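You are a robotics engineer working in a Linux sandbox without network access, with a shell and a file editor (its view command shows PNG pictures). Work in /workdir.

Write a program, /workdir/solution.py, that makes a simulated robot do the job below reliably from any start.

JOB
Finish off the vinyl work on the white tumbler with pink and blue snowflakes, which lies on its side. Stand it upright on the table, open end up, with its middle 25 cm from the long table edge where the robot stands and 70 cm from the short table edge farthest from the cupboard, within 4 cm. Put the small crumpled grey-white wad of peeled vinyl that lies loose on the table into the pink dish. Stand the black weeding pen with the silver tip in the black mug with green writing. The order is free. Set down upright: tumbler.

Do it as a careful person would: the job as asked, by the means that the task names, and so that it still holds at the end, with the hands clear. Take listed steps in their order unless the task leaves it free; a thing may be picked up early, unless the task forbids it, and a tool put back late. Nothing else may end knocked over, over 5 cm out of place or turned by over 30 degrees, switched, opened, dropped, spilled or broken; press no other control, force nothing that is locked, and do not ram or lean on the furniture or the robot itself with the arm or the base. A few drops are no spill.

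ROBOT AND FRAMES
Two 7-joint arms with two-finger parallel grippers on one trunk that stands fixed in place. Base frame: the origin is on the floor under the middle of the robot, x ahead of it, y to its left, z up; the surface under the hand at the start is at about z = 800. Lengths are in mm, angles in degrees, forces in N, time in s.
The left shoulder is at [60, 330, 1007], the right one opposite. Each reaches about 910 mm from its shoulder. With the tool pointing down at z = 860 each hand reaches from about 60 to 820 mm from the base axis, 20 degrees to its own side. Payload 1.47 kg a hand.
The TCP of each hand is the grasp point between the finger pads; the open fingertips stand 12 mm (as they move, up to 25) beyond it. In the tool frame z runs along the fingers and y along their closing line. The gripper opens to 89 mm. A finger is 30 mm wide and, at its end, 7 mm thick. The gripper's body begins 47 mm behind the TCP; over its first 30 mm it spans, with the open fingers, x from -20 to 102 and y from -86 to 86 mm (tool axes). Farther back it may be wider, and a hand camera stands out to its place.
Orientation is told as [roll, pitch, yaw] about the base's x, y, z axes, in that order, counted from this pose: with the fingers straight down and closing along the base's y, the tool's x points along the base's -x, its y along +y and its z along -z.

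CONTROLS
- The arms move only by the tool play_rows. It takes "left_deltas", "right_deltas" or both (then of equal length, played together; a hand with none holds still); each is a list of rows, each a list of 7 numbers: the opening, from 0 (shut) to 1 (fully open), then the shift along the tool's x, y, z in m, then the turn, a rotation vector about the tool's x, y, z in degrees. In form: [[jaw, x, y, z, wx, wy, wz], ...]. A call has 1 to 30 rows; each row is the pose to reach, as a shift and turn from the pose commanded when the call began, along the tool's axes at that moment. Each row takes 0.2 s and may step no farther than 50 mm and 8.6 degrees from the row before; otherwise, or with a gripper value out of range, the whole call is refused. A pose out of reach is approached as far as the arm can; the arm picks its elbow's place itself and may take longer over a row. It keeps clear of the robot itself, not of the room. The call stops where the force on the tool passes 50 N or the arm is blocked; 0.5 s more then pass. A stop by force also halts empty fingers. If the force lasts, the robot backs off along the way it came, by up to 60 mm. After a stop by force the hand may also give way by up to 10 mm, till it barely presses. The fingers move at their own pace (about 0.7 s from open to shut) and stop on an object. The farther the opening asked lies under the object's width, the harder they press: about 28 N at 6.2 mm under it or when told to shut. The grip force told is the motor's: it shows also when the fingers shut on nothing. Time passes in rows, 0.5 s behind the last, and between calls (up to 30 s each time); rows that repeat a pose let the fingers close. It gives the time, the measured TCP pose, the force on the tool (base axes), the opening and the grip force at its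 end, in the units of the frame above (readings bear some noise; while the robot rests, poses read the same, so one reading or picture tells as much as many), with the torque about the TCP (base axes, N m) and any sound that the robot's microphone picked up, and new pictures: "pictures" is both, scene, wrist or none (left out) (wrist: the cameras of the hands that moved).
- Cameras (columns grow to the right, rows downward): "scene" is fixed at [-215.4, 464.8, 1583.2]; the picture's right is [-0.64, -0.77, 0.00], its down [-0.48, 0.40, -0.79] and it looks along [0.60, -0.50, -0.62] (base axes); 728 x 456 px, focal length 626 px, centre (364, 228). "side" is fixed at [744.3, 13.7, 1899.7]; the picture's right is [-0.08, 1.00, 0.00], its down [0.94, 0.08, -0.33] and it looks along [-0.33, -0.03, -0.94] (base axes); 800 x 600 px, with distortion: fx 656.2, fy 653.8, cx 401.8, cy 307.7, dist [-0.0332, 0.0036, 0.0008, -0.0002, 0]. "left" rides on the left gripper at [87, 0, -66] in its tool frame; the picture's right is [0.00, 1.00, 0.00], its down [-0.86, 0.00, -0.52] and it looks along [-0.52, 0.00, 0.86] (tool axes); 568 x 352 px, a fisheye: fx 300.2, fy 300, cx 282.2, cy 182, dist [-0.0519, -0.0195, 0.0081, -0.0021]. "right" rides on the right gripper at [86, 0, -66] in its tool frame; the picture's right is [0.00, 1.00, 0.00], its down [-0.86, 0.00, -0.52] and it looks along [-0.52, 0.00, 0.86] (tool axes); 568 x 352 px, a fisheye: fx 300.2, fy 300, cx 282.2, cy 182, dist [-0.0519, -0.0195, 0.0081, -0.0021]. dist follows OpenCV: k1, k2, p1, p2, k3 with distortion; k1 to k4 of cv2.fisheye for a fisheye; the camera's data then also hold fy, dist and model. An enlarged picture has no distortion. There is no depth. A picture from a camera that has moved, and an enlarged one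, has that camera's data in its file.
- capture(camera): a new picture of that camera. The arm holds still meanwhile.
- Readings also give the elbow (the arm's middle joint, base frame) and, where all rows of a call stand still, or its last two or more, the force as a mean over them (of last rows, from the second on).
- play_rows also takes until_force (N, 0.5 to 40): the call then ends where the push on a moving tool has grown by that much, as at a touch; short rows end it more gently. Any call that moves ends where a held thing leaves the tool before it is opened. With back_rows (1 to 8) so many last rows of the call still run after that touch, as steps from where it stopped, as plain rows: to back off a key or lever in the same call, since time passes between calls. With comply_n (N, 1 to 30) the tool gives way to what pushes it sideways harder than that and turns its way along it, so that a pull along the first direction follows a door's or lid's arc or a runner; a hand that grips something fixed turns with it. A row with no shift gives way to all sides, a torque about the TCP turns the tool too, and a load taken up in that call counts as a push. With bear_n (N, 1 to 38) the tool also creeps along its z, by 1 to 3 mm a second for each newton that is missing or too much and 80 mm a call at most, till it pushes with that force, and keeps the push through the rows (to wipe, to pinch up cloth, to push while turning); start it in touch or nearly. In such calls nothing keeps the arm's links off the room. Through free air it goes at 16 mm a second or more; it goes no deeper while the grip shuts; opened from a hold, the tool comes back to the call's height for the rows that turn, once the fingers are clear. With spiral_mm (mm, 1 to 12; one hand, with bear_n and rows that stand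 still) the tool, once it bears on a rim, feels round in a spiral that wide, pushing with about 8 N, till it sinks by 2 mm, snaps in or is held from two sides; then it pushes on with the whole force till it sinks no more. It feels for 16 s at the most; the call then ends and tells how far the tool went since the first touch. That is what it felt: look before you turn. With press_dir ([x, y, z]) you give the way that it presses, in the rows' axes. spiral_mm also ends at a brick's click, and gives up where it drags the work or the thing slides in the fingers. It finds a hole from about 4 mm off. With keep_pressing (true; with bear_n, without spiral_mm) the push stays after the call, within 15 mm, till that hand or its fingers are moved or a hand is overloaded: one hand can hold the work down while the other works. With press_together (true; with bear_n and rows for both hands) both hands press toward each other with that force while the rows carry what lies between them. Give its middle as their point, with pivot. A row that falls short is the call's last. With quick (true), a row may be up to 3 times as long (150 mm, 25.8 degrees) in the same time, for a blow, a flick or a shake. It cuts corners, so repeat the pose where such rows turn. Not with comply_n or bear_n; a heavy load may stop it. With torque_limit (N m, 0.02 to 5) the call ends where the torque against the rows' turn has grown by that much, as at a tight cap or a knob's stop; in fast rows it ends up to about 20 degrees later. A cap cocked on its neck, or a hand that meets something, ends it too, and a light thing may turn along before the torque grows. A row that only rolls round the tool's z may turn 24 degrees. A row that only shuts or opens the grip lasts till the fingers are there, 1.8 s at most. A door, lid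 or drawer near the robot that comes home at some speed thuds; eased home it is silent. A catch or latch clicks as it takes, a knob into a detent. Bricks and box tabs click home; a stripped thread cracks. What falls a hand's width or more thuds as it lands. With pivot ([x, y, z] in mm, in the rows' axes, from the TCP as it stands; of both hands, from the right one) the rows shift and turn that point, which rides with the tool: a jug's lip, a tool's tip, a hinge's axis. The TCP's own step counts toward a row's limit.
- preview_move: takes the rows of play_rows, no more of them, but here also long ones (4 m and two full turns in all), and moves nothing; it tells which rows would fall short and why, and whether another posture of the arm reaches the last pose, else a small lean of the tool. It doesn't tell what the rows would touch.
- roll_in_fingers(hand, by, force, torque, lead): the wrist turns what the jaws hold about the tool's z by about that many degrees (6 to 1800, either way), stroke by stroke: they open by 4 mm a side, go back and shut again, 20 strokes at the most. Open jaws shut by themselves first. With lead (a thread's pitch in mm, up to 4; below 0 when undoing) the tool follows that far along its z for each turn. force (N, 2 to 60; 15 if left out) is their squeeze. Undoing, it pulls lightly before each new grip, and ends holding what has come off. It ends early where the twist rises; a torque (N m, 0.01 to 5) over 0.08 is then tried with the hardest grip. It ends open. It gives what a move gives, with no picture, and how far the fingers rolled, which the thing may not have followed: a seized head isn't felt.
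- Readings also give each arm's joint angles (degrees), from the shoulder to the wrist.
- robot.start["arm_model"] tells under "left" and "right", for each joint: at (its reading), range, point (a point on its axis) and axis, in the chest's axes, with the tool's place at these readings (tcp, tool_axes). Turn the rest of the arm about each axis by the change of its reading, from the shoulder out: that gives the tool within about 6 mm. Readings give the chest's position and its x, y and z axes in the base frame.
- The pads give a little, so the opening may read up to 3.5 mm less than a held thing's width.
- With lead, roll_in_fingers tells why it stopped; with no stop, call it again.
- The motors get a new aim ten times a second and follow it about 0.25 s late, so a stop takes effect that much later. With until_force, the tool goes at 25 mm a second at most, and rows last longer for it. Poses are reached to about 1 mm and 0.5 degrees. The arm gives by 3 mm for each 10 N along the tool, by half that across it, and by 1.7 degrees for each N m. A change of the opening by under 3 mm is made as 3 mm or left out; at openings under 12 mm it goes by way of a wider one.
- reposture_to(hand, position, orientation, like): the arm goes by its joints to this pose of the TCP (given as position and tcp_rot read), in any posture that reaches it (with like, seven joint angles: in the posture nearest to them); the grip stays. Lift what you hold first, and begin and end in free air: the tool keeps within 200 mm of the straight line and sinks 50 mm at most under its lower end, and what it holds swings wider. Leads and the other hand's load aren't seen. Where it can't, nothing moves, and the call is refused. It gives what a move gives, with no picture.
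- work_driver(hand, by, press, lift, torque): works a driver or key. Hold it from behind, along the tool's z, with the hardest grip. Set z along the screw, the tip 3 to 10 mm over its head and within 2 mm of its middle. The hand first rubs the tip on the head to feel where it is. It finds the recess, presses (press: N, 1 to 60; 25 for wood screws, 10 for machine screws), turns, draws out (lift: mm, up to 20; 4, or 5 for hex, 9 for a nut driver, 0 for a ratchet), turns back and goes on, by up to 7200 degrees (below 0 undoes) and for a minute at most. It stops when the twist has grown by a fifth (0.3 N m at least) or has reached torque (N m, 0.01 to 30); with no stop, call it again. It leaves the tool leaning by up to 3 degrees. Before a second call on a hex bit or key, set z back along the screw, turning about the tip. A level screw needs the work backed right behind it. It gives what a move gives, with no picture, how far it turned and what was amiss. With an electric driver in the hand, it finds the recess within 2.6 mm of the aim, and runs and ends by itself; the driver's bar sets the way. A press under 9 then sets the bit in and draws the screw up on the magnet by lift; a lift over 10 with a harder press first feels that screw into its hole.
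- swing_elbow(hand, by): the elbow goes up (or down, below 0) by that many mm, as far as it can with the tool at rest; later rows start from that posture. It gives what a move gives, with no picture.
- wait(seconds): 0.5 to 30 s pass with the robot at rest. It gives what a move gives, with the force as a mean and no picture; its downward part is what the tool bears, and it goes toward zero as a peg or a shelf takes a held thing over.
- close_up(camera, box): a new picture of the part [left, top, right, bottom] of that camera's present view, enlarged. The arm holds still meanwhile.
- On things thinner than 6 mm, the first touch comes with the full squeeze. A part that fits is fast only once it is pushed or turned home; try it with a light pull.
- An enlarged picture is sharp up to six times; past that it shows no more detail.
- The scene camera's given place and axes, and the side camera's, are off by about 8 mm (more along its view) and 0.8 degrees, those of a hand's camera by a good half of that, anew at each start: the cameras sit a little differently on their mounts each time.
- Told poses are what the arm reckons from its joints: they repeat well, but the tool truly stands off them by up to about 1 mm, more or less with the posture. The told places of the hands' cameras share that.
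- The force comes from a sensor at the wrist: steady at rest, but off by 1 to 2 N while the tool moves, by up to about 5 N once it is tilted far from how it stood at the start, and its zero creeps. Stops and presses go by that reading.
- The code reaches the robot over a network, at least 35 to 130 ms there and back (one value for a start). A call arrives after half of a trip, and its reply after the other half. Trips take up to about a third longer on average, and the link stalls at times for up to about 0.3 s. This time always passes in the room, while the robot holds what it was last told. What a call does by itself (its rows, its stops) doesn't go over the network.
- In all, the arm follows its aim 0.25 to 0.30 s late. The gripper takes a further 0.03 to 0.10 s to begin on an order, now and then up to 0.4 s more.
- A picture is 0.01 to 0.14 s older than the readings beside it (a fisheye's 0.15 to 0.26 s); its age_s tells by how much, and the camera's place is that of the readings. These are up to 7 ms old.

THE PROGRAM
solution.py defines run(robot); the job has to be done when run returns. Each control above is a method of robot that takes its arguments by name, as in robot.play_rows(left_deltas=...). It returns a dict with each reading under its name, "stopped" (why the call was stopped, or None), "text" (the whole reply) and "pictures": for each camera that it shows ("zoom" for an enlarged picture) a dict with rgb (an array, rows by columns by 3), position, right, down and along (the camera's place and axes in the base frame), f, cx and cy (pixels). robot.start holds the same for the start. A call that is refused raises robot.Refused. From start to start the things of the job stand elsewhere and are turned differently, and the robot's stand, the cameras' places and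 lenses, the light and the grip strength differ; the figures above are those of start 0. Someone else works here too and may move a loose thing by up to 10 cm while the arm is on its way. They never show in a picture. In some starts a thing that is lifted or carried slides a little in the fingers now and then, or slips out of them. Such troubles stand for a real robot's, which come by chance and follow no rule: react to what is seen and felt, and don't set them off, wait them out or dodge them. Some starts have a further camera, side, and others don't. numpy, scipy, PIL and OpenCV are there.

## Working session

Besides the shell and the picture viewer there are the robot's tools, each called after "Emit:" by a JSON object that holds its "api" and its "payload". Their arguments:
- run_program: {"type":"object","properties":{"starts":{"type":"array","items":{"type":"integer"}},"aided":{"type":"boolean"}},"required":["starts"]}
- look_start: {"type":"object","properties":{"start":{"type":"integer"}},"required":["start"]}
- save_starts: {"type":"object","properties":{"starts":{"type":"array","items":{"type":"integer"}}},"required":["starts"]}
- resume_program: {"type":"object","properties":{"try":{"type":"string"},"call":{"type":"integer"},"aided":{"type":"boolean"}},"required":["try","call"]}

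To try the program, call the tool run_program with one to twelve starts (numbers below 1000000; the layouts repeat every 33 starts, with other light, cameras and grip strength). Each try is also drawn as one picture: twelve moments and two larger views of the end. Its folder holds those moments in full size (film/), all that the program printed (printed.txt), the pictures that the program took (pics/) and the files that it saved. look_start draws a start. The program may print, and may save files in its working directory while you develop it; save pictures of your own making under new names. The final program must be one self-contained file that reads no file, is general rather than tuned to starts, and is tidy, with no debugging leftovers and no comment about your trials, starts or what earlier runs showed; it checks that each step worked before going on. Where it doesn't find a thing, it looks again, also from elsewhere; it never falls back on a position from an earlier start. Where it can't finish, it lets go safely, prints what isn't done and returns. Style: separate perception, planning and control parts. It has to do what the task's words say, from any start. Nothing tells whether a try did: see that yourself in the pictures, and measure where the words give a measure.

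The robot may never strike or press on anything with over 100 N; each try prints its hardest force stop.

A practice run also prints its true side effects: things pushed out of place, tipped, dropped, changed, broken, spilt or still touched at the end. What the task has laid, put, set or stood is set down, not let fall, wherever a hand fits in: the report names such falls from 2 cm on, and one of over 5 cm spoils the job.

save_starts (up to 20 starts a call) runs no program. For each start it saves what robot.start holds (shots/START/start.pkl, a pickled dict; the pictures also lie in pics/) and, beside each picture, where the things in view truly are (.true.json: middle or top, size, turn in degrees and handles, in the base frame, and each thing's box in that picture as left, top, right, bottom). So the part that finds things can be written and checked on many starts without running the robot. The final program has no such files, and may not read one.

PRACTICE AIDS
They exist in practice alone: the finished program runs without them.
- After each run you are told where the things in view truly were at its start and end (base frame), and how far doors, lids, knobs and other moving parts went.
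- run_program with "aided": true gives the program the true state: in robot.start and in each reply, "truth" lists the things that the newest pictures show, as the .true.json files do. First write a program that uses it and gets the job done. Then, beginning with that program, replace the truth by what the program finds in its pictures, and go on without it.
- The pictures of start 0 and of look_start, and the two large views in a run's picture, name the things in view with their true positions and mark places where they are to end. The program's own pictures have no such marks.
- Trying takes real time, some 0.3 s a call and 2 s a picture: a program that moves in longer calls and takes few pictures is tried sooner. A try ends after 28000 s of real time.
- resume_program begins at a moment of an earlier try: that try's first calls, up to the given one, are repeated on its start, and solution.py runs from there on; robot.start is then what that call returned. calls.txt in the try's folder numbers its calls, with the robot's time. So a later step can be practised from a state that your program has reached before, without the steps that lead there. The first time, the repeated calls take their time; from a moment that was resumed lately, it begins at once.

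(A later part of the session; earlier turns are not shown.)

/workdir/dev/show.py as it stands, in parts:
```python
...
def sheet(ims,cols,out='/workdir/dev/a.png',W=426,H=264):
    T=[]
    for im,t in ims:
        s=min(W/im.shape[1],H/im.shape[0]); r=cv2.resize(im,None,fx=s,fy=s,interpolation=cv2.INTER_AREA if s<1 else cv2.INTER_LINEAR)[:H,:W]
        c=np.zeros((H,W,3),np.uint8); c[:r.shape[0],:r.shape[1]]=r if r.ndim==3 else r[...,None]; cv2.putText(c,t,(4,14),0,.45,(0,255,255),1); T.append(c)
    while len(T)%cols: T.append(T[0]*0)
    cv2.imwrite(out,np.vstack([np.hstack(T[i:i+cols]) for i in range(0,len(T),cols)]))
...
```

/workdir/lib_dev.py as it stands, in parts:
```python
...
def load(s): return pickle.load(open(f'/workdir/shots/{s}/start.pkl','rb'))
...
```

```bash
cd /workdir; cat src/40_control.py exp/aj.py exp/e4.py; cat lib_dev.py dev/show.py dev/sub.py
```

```text
# ---------------------------------------------------------------------------
# Control
# ---------------------------------------------------------------------------

class Hands:
    """Turns poses into robot calls and keeps the newest readings."""

    ROWS_PER_CALL = 30

    def __init__(self, robot):
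        self.robot = robot
        self.readings = dict(robot.start)
        self.opening = {side: self.width(side) for side in SIDES}

    def note(self, reply):
        self.readings.update(reply)
        return reply

    def pose(self, side):
        return read_pose(self.readings, side)

    def joints(self, side):
        return np.array(self.readings[f"{side}_joint angles"], float)

    def width(self, side):
        return float(self.readings[f"{side}_grip_width"])

    def force(self, side):
        return np.array(self.readings[f"{side}_ft_force"], float)

    def rows(self, side, path):
        start = self.pose(side)
        jaw = float(np.clip(self.opening[side] / FULL_OPENING, 0.0, 1.0))
        rows = [[jaw, *(start.to_tool(pose.p) / 1000.0),
                 *(turn_between(start.axes, pose.axes) @ start.axes)] for pose in path]
        return {f"{side}_deltas": np.array(rows).tolist()}

    def play(self, side, path, **options):
        """Follows a dense path; gives the reason if the robot stopped on the way."""
        while path:
            start = self.pose(side)
            path = start.steps_to(path[0], 45.0, 8.0) + path[1:]
            count = min(len(path), self.ROWS_PER_CALL)
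            while np.linalg.norm([turn_between(start.axes, pose.axes) for pose in path[:count]],
                                 axis=1).max() > 150.0:
                count -= 1
            reply = self.note(self.robot.play_rows(**self.rows(side, path[:count]), **options))
            if reply["stopped"]:
                return reply["stopped"]
            if np.linalg.norm(self.pose(side).p - path[count - 1].p) > 20.0:
                return "fell short"
            path = path[count:]
        return None

    def move(self, side, pose, step=30.0, **options):
        return self.play(side, self.pose(side).steps_to(pose, step, step / 5.0), **options)

    def can_play(self, side, path):
        """Asks the robot whether it would follow the path to its end."""
        stride = int(np.ceil(len(path) / self.ROWS_PER_CALL))
        sparse = path[::-stride][::-1]
        try:
            reply = self.robot.preview_move(**self.rows(side, sparse))
        except self.robot.Refused:
            return True
        return "would fall short" not in reply["text"]

    def jump(self, side, pose, posture):
        angles = Rotation.from_matrix(pose.axes @ TOOL_DOWN).as_euler("xyz", degrees=True)
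        try:
            reply = self.robot.reposture_to(hand=side, position=pose.p.tolist(),
                                            orientation=angles.tolist(), like=posture.tolist())
        except self.robot.Refused as refusal:
            return str(refusal)
        return self.note(reply)["stopped"]

    def grip(self, side, opening):
        self.opening[side] = opening
        self.play(side, [self.pose(side)] * 3)

    def settle(self, seconds=0.5):
        self.note(self.robot.wait(seconds=seconds))

    def picture(self, side):
        return self.note(self.robot.capture(camera=side))["pictures"][side]

    def enlarged(self, side, box):
        return self.note(self.robot.close_up(camera=side, box=box))["pictures"]["zoom"]


import pickle
np.set_printoptions(precision=1,suppress=True,linewidth=170)
LOGF=open('trace.txt','w')
def say(*a): print(*a,file=LOGF,flush=True)
HELD=[None]
def inhand(o,h):
    if not HELD[0] or HELD[0][1]!=h: return
    P=read_pose(o,h); T=[t for t in o['truth'] if t['name']=={'wad':'vinyl wad','pen':'weeding pen','tumbler':'snowflake tumbler'}[HELD[0][0]]]
    if T:
        t=min(T,key=lambda t:np.linalg.norm(P.p-t['centre'])); say('     IN',HELD[0][0],o['t'],P.to_tool(t['centre']),'tilt',t['tilt'],'tool',round(np.degrees(np.arcsin(P.axes[2,0])),1),'w',o[h+'_grip_width'],'z',t['foot_top_z'][0])
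class Spy:
    def __init__(s,r): s.r=r; s.start=r.start; s.Refused=r.Refused
    def __getattr__(s,n):
        def f(**k):
            o=getattr(s.r,n)(**k)
            if n in('play_rows','reposture_to'):
                h=k.get('hand') or ('left' if 'left_deltas' in k else 'right')
                say('  ',o['t'],n[:4],h[0],len(k.get(h+'_deltas',[])),o[h+'_position'],'F',o[h+'_ft_force'],'w',o[h+'_grip_width'],o[h+'_finger_force'],o['stopped'] or '',*[l for l in o['text'].split('\n') if not l.startswith(('left','right','chest','t:','truth','stop'))]); inhand(o,h)
            if n=='preview_move': say('   preview',o['text'][:200])
            return o
        return f
def fisheye_px(p,P):
    d=P-p['position']; x=d@p['right']; y=d@p['down']; z=d@p['along']; r=np.hypot(x,y)+1e-9; t=np.arctan2(r,z); k=p['dist']; t2=t*t
    s=t*(1+t2*(k[0]+t2*(k[1]+t2*(k[2]+t2*k[3]))))/r
    return np.array([p['f']*x*s+p['cx'],p['fy']*y*s+p['cy']])
class Job:
    def __init__(s,robot):
        s.h=Hands(Spy(robot)); s.sc=Scene(); s.P=Planner(robot.start,s.sc); s.log=[]
        s.h.readings=dict(robot.start); s.absorb(robot.start['truth'])
        c=s.sc.tumbler.centre; s.sc.long_edge=(np.array([1.,0,0]),c[0]-458); s.sc.short_edge=(np.array([0,-1.,0]),-(c[1]+837))
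        for h in SIDES: s.rec('start',h,robot.start['pictures'][h])
    def absorb(s,T):
        g=lambda n:[t for t in T if t['name']==n]; sc=s.sc
        for t in g('snowflake tumbler'):
            a=heading(t['yaw']+90.) if t['tilt']>45 else UP; sc.tumbler=Rod(np.array(t['centre'])-a*102.5,a,205,37)
        for t in g('weeding pen'):
            a=heading(t['yaw']+90.) if t['tilt']>75 else UP; sc.pen=Rod(np.array(t['centre'])-a*64-UP,a,PEN_LENGTH,6)
        for t in g('scrap dish'): sc.dish=Dish(at_height(t['centre'],800),sc.dish.scraps if sc.dish else [])
        for t in g('vinyl wad'):
            if t['size'][1]==17: sc.wad=Wad(np.array(t['centre']))
            elif sc.dish: sc.dish.scraps=[Wad(np.array(t['centre']))]
        for t in g('steel mug'): sc.mug=Mug(at_height(t['centre'],800)-16*heading(t['yaw']-90.),t['yaw']-90.)
    def rec(s,tag,h,p):
        s.log.append(dict(tag=tag,cam=h,pic=p,st={k:v for k,v in s.h.readings.items() if k not in('pictures','text')}))
    def shot(s,h,tag,zoom=None,half=70,absorb=True):
        p=s.h.picture(h); s.rec(tag,h,p)
        T=s.h.readings['truth']
        if absorb: s.absorb(T)
        say('shot',tag,h,[(t['name'][-7:],t['centre'],t.get('yaw'),t.get('tilt')) for t in T if t['name'] in('snowflake tumbler','weeding pen','vinyl wad','steel mug','scrap dish')] if not tag.startswith('s_') else '')
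        if zoom is not None:
            u,v=fisheye_px(p,zoom); u=np.clip(u,half,568-half); v=np.clip(v,half,352-half)
            s.rec(tag+'_z',h,s.h.enlarged(h,[int(u-half),int(v-half),int(u+half),int(v+half)]))
    def travel(s,side,goal):
        H=s.h
        if np.linalg.norm(H.pose(side).p-goal.p)<3 and np.linalg.norm(turn_between(H.pose(side).axes,goal.axes))<2: return True
        legs=s.P.route(side,H.pose(side),H.joints(side),goal,H.opening[side],H.joints(other_side(side)))
        if not legs: say('NO ROUTE',side,goal.p); return False
        for leg in legs:
            r=H.jump(side,*leg) if isinstance(leg,tuple) else H.play(side,leg)
            if r: say('TRAVEL STOP',r); return False
        return True
    def rest(s,side): return s.travel(side,s.P.rest_pose(side))
    def cam(s,side,c,yaw,tilt):
        A=tool_axes(yaw,tilt); return s.travel(side,Pose(np.array(c,float)-A@CAMERA_PLACE,A))
    def look(s,target,dist,tag,sides=SIDES,half=70):
        opts=[]
        for side in sides:
            b=bearing(target-s.P.arms[side].shoulder)
            looks=[(abs(dy)*.1+abs(t-31)*.5,b+dy,t) for dy in(0,-40,40) for t in(31,15,0,45)]
            opts+=[(c+np.linalg.norm(p.p-s.h.pose(side).p)*.02,side,p) for c,p in s.P.viewpoints(side,target,dist,looks)]
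        c,side,p=min(opts,key=lambda o:o[0])
        s.rest(other_side(side)); s.travel(side,p); s.shot(side,tag,target,half); return side
    def survey(s):
        for side,o in(('left',1),('right',-1)):
            s.cam(side,[420,o*240,1200],-o*90,0); s.shot(side,'s_turn')
        for side,o in(('left',1),('right',-1)):
            s.cam(side,[490,o*200,1210],0,0); s.shot(side,'s_back')
        for side,o in(('left',1),('right',-1)):
            s.cam(side,[500,o*220,1250],0,31); s.shot(side,'s_down')
        s.cam('left',[330,800,1200],45,31); s.shot('left','s_edge')
        s.cam('right',[330,-480,1200],-20,31); s.shot('right','s_edge')
    def transfer(s,name):
        H,P,sc=s.h,s.P,s.sc
        say('=====',name)
        if name=='wad': s.look(sc.dish.centre,300,'dish',half=80); s.look(sc.wad.centre,280,'wad',half=50)
        if name=='pen': s.look(sc.mug.centre+40*UP,300,'mug',half=90); s.look(sc.pen.centre,280,'pen',half=90)
        if name=='tumbler':
            e=sc.tumbler.foot; b=bearing(sc.tumbler.axis)
            v=P.viewpoints('left',e,300,[(abs(t-65)+abs(d)*.5,b+d,t) for t in(70,60,50) for d in(0,-20,20,-35,35)])
            s.rest('right'); s.travel('left',v[0][1]); s.shot('left','tend',e,60)
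            s.look(sc.tumbler.centre,330,'tumbler',half=130)
        for attempt in range(4):
            side,g=P.pick(name)
            if g is None: say('NO PLAN'); return
            s.rest(other_side(side)); s.travel(side,g.hover); H.grip(side,g.opening)
            c=getattr(sc,name).centre
            s.shot(side,name+'_hover')
            if np.linalg.norm(getattr(sc,name).centre-c)>5: say('MOVED'); continue
            r=H.move(side,g.pose.shifted(5*UP) if name!='tumbler' else g.pose,8,until_force=6)
            if name!='tumbler':
                r=H.move(side,g.pose.shifted(-6*UP),.6,until_force=2); say('touch at',H.pose(side).p[2]-g.pose.p[2]); H.move(side,H.pose(side).shifted(1.6*UP))
            s.shot(side,name+'_at')
            if np.linalg.norm(getattr(sc,name).centre-c)>5: say('MOVED LATE'); H.move(side,g.hover); continue
            break
        w=min(g.opening,g.width+8+3.5)
        while w>3 and H.readings[side+'_finger_force']<5:
            w-=3.5; H.opening[side]=w; H.play(side,[H.pose(side)])
        if name!='wad': H.grip(side,H.width(side)+3.5)
        HELD[0]=(name,side)
        H.grip(side,0); s.shot(side,name+'_closed',absorb=False)
        c,put,path=P.put(name,side,g,H.pose(side),H.joints(side))
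        H.can_play(side,path+[put.pose])
        k=next(i for i,p in enumerate(path) if g.held.in_base(p).lowest>sc.table_z+25)
        r=H.play(side,densely(H.pose(side),path[:k+1],10,3)); s.shot(side,name+'_lift',absorb=False)
        rest=densely(H.pose(side),path[k+1:],31,6.1)
        for i in range(0,len(rest),7): r=r or H.play(side,rest[i:i+7])
        s.shot(side,name+'_over',absorb=False)
        if r or H.width(side)<3: say('LOST',r); HELD[0]=None; H.grip(side,FULL_OPENING); H.move(side,H.pose(side).shifted(80*UP)); s.shot(side,'lost'); s.look(getattr(sc,name).centre,330,'lost2'); return 'lost'
        if name!='wad':
            o=other_side(side); now=H.pose(side); tgt=g.held.in_base(now).at(30. if name=='pen' else 100.)
            b=bearing(now.axes[:,1]); best=[]
            for dist in(330,450,600):
                looks=[(abs(d)*.5+abs(t-70)*.5+abs(dist-450)*.05,b+f+d,t) for f in(0,180) for d in(0,-25,25,-50,50) for t in(55,70,85)]
                best+=P.viewpoints(o,tgt,dist,looks,H.joints(side))[:6]
            best=sorted([e for e in best if e[1].p[0]>250],key=lambda e:e[0])
            setattr(sc,name,g.held.in_base(now))
            for c,p in best[:4]:
                if s.travel(o,p): say('side view',c,p.p); s.shot(o,name+'_inhand',tgt,70 if name=='pen' else 110,absorb=False); break
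            else: say('NO SIDE VIEW')
        H.move(side,put.pose.shifted(18*UP),8,until_force=5)
        r=H.move(side,put.pose.shifted((0 if name=='wad' else -8)*UP),1.0,until_force=3); say('nominal',put.pose.p)
        H.settle(); say('F',H.force(side))
        s.shot(side,name+'_down',absorb=False)
        H.grip(side,put.opening); s.shot(side,name+'_open',absorb=False)
        HELD[0]=None
        H.play(side,densely(H.pose(side),put.retreat,15)); s.shot(side,name+'_away')
        H.grip(side,FULL_OPENING)
        s.look({'wad':sc.dish.centre,'pen':sc.mug.centre+60*UP,'tumbler':sc.tumbler_goal()+150*UP}[name],300,name+'_check',[side],half=90)
def run(robot):
    global PL
    PL=[6,12,18][int(abs(robot.start['left_position'][0])*10)%3]; say('PL',PL)
    j=Job(robot)
    try:
        j.survey()
        for n in('wad','pen','tumbler'):
            if j.transfer(n)=='lost' and n=='wad': j.transfer(n)
        for h in SIDES: j.rest(h)
    finally:
        pickle.dump(j.log,open('log.pkl','wb'))
import pickle, json, glob, os, numpy as np
def load(s): return pickle.load(open(f'/workdir/shots/{s}/start.pkl','rb'))
def truth(s):
    T={}
    for f in glob.glob(f'/workdir/shots/{s}/pics/*.true.json'):
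        for t in json.load(open(f))['things']:
            k=(t['name'],tuple(t.get('centre',t.get('top',[]))))
            T[k]=t
    return list(T.values())
import pickle,cv2,numpy as np,sys,re
def sheet(ims,cols,out='/workdir/dev/a.png',W=426,H=264):
    T=[]
    for im,t in ims:
        s=min(W/im.shape[1],H/im.shape[0]); r=cv2.resize(im,None,fx=s,fy=s,interpolation=cv2.INTER_AREA if s<1 else cv2.INTER_LINEAR)[:H,:W]
        c=np.zeros((H,W,3),np.uint8); c[:r.shape[0],:r.shape[1]]=r if r.ndim==3 else r[...,None]; cv2.putText(c,t,(4,14),0,.45,(0,255,255),1); T.append(c)
    while len(T)%cols: T.append(T[0]*0)
    cv2.imwrite(out,np.vstack([np.hstack(T[i:i+cols]) for i in range(0,len(T),cols)]))
if __name__=='__main__':
    ims=[]
    for d in sys.argv[3:]:
        for e in pickle.load(open(d+'/log.pkl','rb')):
            if re.fullmatch(sys.argv[1],e['tag']): ims.append((e['pic']['rgb'][...,::-1].copy(),d.split('start')[-1]+' '+e['cam'][0]+' '+e['tag']))
    sheet(ims,int(sys.argv[2]))
def sub(p,*pairs):
    s=open(p).read()
    for a,b in pairs:
        assert a in s,(p,a); s=s.replace(a,b)
    open(p,'w').write(s)
```

```bash
cd /workdir; python3 - <<'E'
import sys; sys.path.insert(0,'dev')
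from show import *
L=pickle.load(open('runs/007_start7/log.pkl','rb'))
print([e['tag']+e['cam'][0] for e in L])
ims=[(e['pic']['rgb'][...,::-1].copy(),e['cam'][0]+' '+e['tag']) for e in L if e['tag'].startswith('s')]
sheet(ims[:10],3,W=568,H=352)
print({k:v for k,v in L[2]['pic'].items() if k!='rgb'})
for t in L[3]['st']['truth']: print(t)
E
```

```text
['startl', 'startr', 's_turnl', 's_turnr', 's_backl', 's_backr', 's_downl', 's_downr', 's_edgel', 's_edger', 'dishr', 'dish_zr', 'wadr', 'wad_zr', 'wad_hoverr', 'wad_atr', 'wad_closedr', 'wad_liftr', 'wad_overr', 'wad_downr', 'wad_openr', 'wad_awayr', 'wad_checkr', 'wad_check_zr', 'mugr', 'mug_zr', 'penl', 'pen_zl', 'pen_hoverl', 'pen_atl', 'pen_closedl', 'pen_liftl', 'pen_overl', 'pen_inhandr', 'pen_inhand_zr', 'pen_downl', 'pen_openl', 'pen_awayl', 'pen_checkl', 'pen_check_zl', 'tendl', 'tend_zl', 'tumblerl', 'tumbler_zl', 'tumbler_hoverl', 'tumbler_atl', 'tumbler_closedl', 'tumbler_liftl', 'tumbler_overl', 'tumbler_inhandr', 'tumbler_inhand_zr', 'tumbler_downl', 'tumbler_openl', 'tumbler_awayl', 'tumbler_checkl', 'tumbler_check_zl']
{'position': array([ 419.9,  240.6, 1199.2]), 'right': array([-1.0e+00,  7.1e-03, -8.0e-04]), 'down': array([0.0057, 0.856 , 0.5171]), 'along': array([ 0.0044,  0.5171, -0.856 ]), 'f': 300.2, 'cx': 282.2, 'cy': 182.0, 'fy': 300.0, 'dist': array([-0.0519, -0.0195,  0.0081, -0.0021]), 'model': 'fisheye', 'age_s': 0.177}
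{'name': 'snowflake tumbler', 'centre': [688.0, 63.0, 837.0], 'size': [74.0, 74.0, 205.0], 'yaw': -112.0, 'tilt': 90, 'foot_top_z': [799.0, 874.0]}
{'name': 'craft table', 'top': [680.0, 50.0, 800.0], 'size': [1640.0, 860.0], 'yaw': -90.0}
{'name': 'vinyl wad', 'centre': [457.0, -63.0, 806.0], 'size': [17.0, 17.0, 12.0], 'yaw': 64.0, 'tilt': 0, 'foot_top_z': [800.0, 812.0]}
{'name': 'scrap dish', 'centre': [605.0, -184.0, 815.0], 'size': [108.0, 108.0, 30.0], 'yaw': -6.0, 'tilt': 0, 'foot_top_z': [800.0, 830.0]}
{'name': 'weeding pen', 'centre': [298.0, -91.0, 807.0], 'size': [12.0, 16.0, 128.0], 'yaw': -90.0, 'tilt': 90, 'foot_top_z': [797.0, 817.0]}
{'name': 'steel mug', 'centre': [287.0, -402.0, 844.0], 'size': [87.0, 120.0, 89.0], 'yaw': -134.0, 'tilt': 0, 'foot_top_z': [800.0, 889.0]}
{'name': 'resin ball', 'centre': [552.0, 379.0, 823.0], 'size': [47.0, 46.0, 46.0], 'yaw': -90.0, 'tilt': 0, 'foot_top_z': [800.0, 846.0]}
{'name': 'tumbler cradle', 'centre': [595.0, -370.0, 821.0], 'size': [110.0, 160.0, 42.0], 'yaw': -90.0, 'tilt': 0, 'foot_top_z': [800.0, 842.0]}
{'name': 'eye bolt', 'centre': [600.0, 384.0, 808.0], 'size': [76.0, 30.0, 9.0], 'yaw': 100.0, 'tilt': 0, 'foot_top_z': [803.0, 812.0]}
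{'name': 'vinyl squeegee', 'centre': [540.0, -501.0, 805.0], 'size': [70.0, 60.0, 11.0], 'yaw': -82.0, 'tilt': 0, 'foot_top_z': [800.0, 811.0]}
{'name': 'epoxy cup', 'centre': [535.0, 550.0, 831.0], 'size': [62.0, 62.0, 62.0], 'yaw': -90.0, 'tilt': 0, 'foot_top_z': [800.0, 862.0]}
{'name': 'resin ball', 'centre': [670.0, 373.0, 826.0], 'size': [44.0, 43.0, 44.0], 'yaw': -90.0, 'tilt': 0, 'foot_top_z': [804.0, 848.0]}
{'name': 'vinyl wad', 'centre': [620.0, -185.0, 811.0], 'size': [17.0, 15.0, 13.0], 'yaw': -6.0, 'tilt': 0, 'foot_top_z': [804.0, 817.0]}
{'name': 'weeding pen button', 'centre': [365.0, -90.0, 806.0], 'handles': [[370.0, -90.0, 806.0]], 'moves': 'slides', 'axis': [-1.0, 0.0, 0.0], 'now': -0.0, 'shut_open': [0.0, 5.0]}
{'name': 'vinyl overhang', 'centre': [592.0, 101.0, 836.0], 'corners': [[610.0, 133.0, 836.0], [601.0, 137.0, 836.0], [574.0, 68.0, 837.0], [583.0, 65.0, 837.0]], 'top_z': 874.0, 'own_corners': [[587.0, 102.0, 800.0], [588.0, 102.0, 800.0], [596.0, 99.0, 800.0], [596.0, 99.0, 800.0]], 'lies_open': 0.39}
{'name': 'tool tray', 'centre': [659.0, 404.0, 804.0], 'size': [125.0, 172.0, 9.0], 'yaw': -77.0, 'tilt': 0, 'foot_top_z': [800.0, 809.0]}
```

View /workdir/dev/a.png

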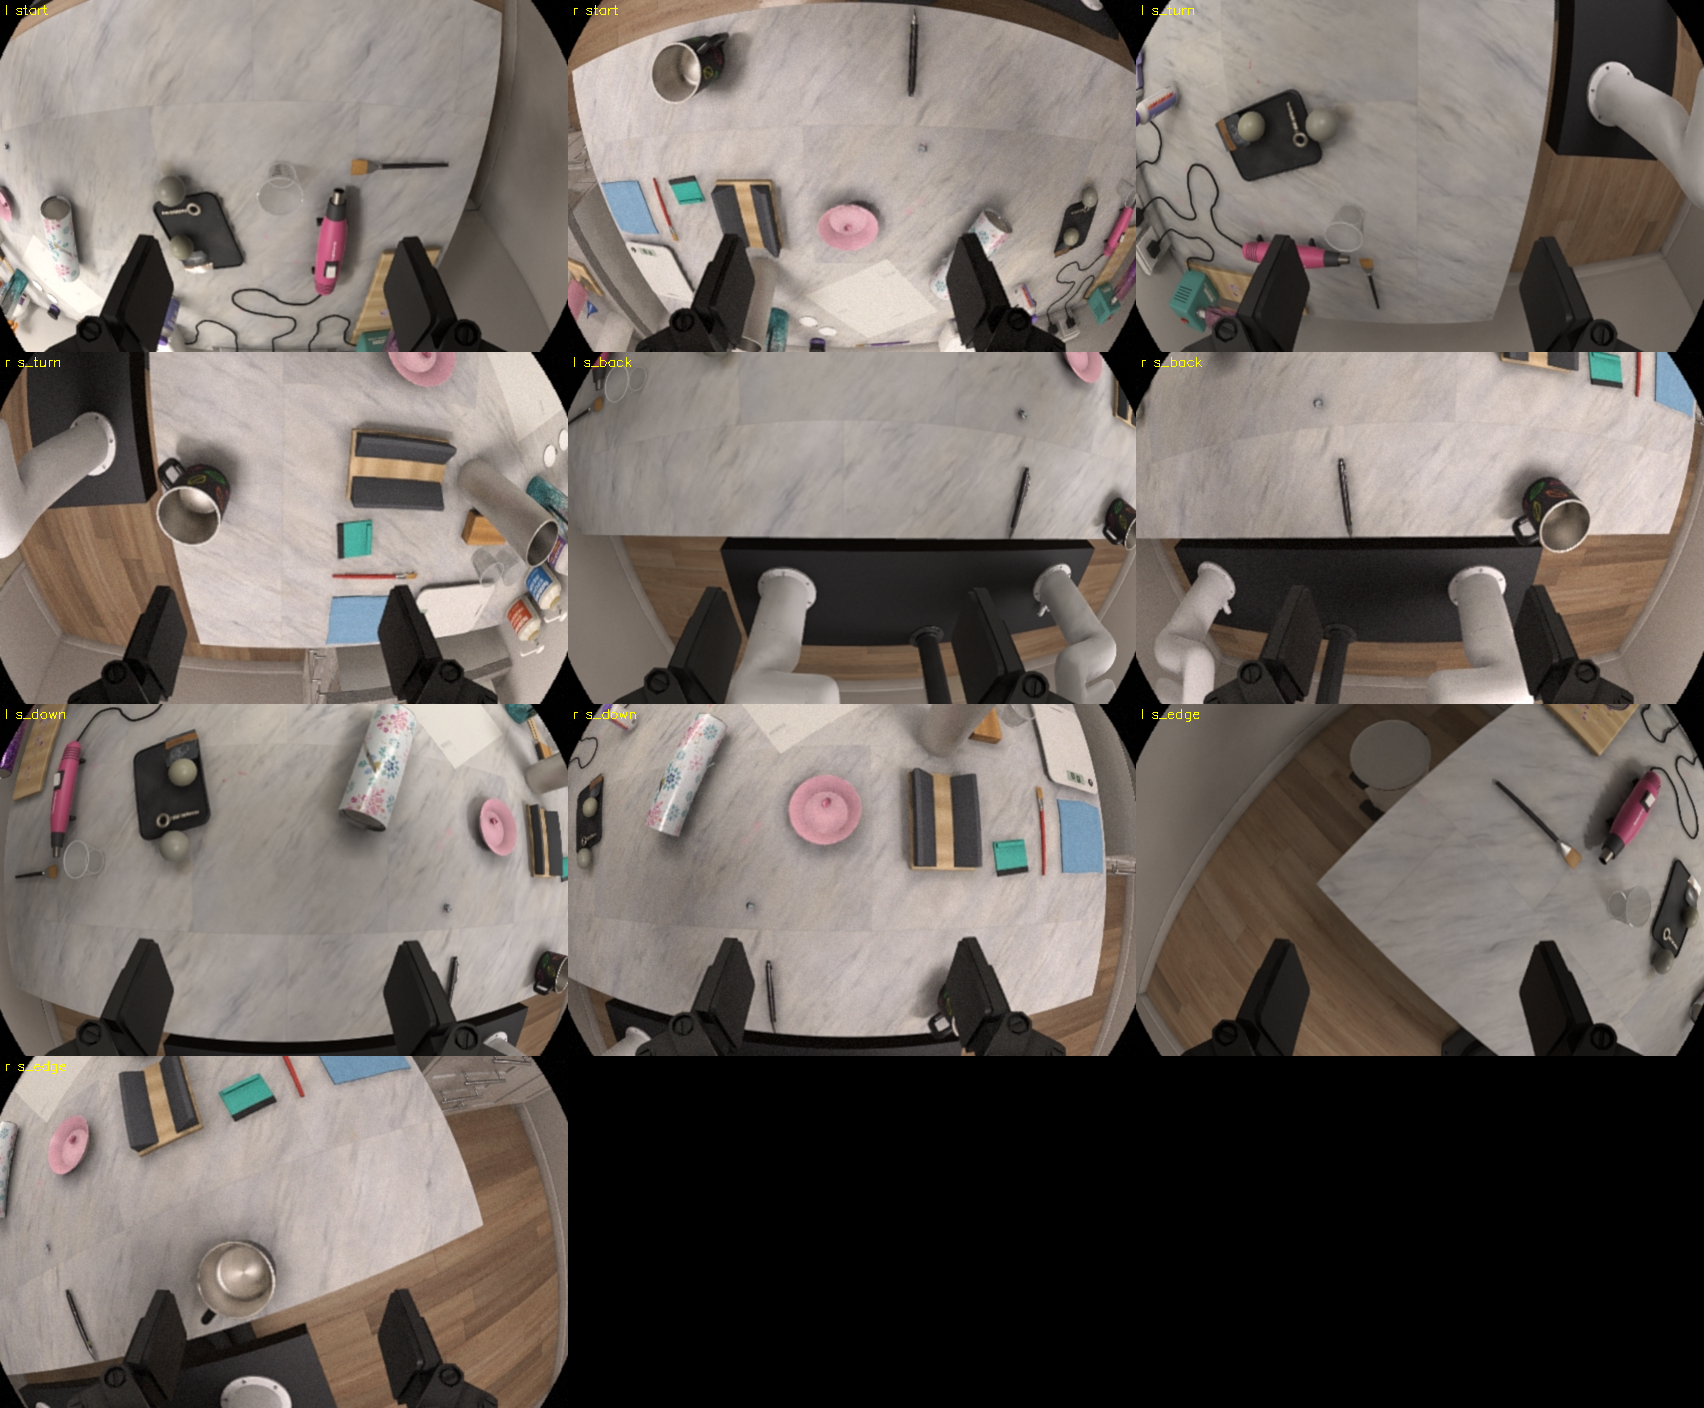

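```bash
cd /workdir; python3 - <<'E'
import sys,glob; sys.path.insert(0,'dev')
from show import *
ims=[]
for d in sorted(glob.glob('runs/00[57]_*')):
    L=pickle.load(open(d+'/log.pkl','rb'))
    for tag in ['wad_z','wad_hover','wad_at','wad_check_z']:
        e=[e for e in L if e['tag']==tag]
        if not e: ims.append((np.zeros((10,10,3),np.uint8),'')); continue
        im=e[0]['pic']['rgb'][...,::-1].copy()
        if not tag.endswith('_z'): im=im[100:330,167:397]
        ims.append((im,d.split('start')[-1]+' '+e[0]['cam'][0]+' '+tag))
sheet(ims,8,W=230,H=230)
E
```

```text
(no output)
```

View /workdir/dev/a.png

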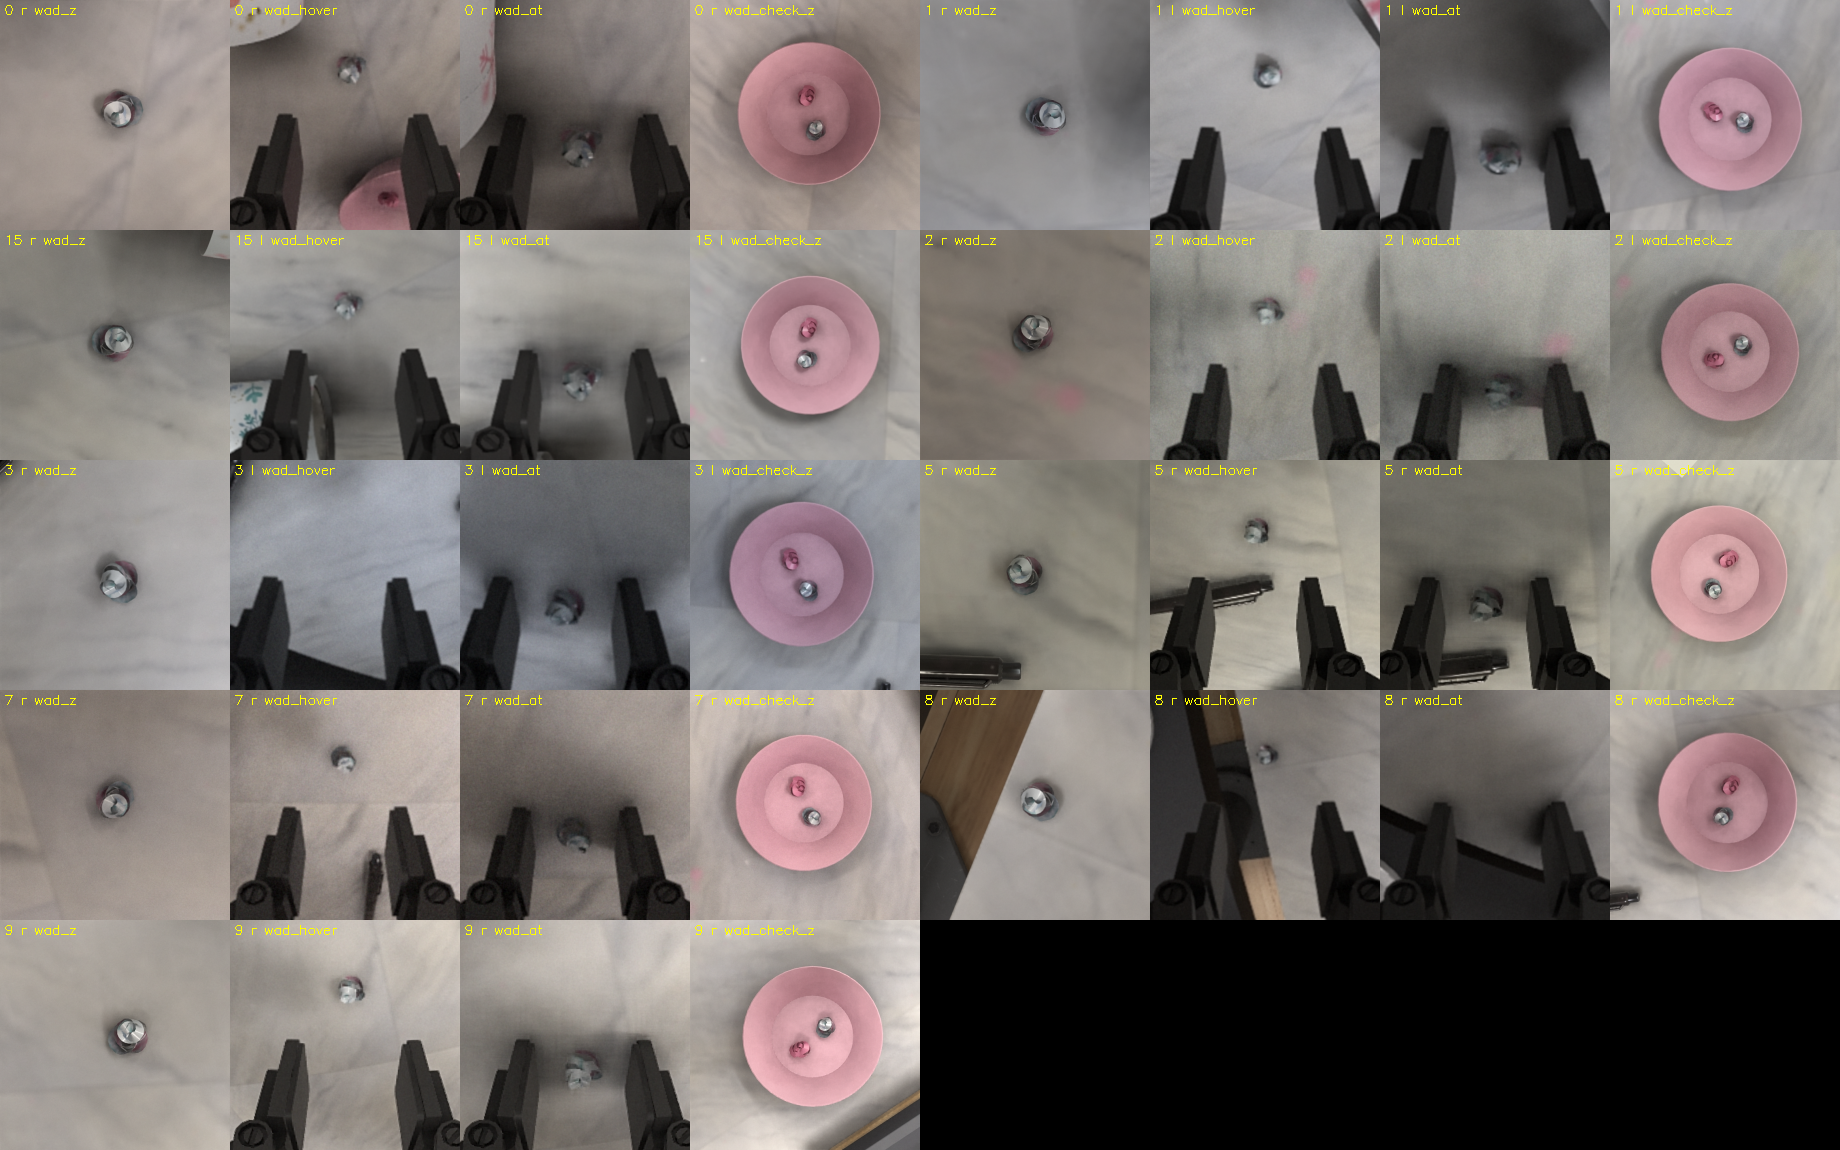

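```bash
cd /workdir; python3 - <<'E'
import sys,glob; sys.path.insert(0,'dev')
from show import *
ims=[]
for d in sorted(glob.glob('runs/00[57]_*'))[::2]:
    L=pickle.load(open(d+'/log.pkl','rb'))
    for tag in ['mug_z','pen_z','pen_check_z','tend_z','tumbler_z','tumbler_check_z']:
        e=[e for e in L if e['tag']==tag]
        if not e: ims.append((np.zeros((10,10,3),np.uint8),'')); continue
        im=e[0]['pic']['rgb'][...,::-1].copy()
        ims.append((im,d.split('start')[-1]+' '+e[0]['cam'][0]+' '+tag))
sheet(ims,6,W=290,H=290)
E
```

```text
(no output)
```

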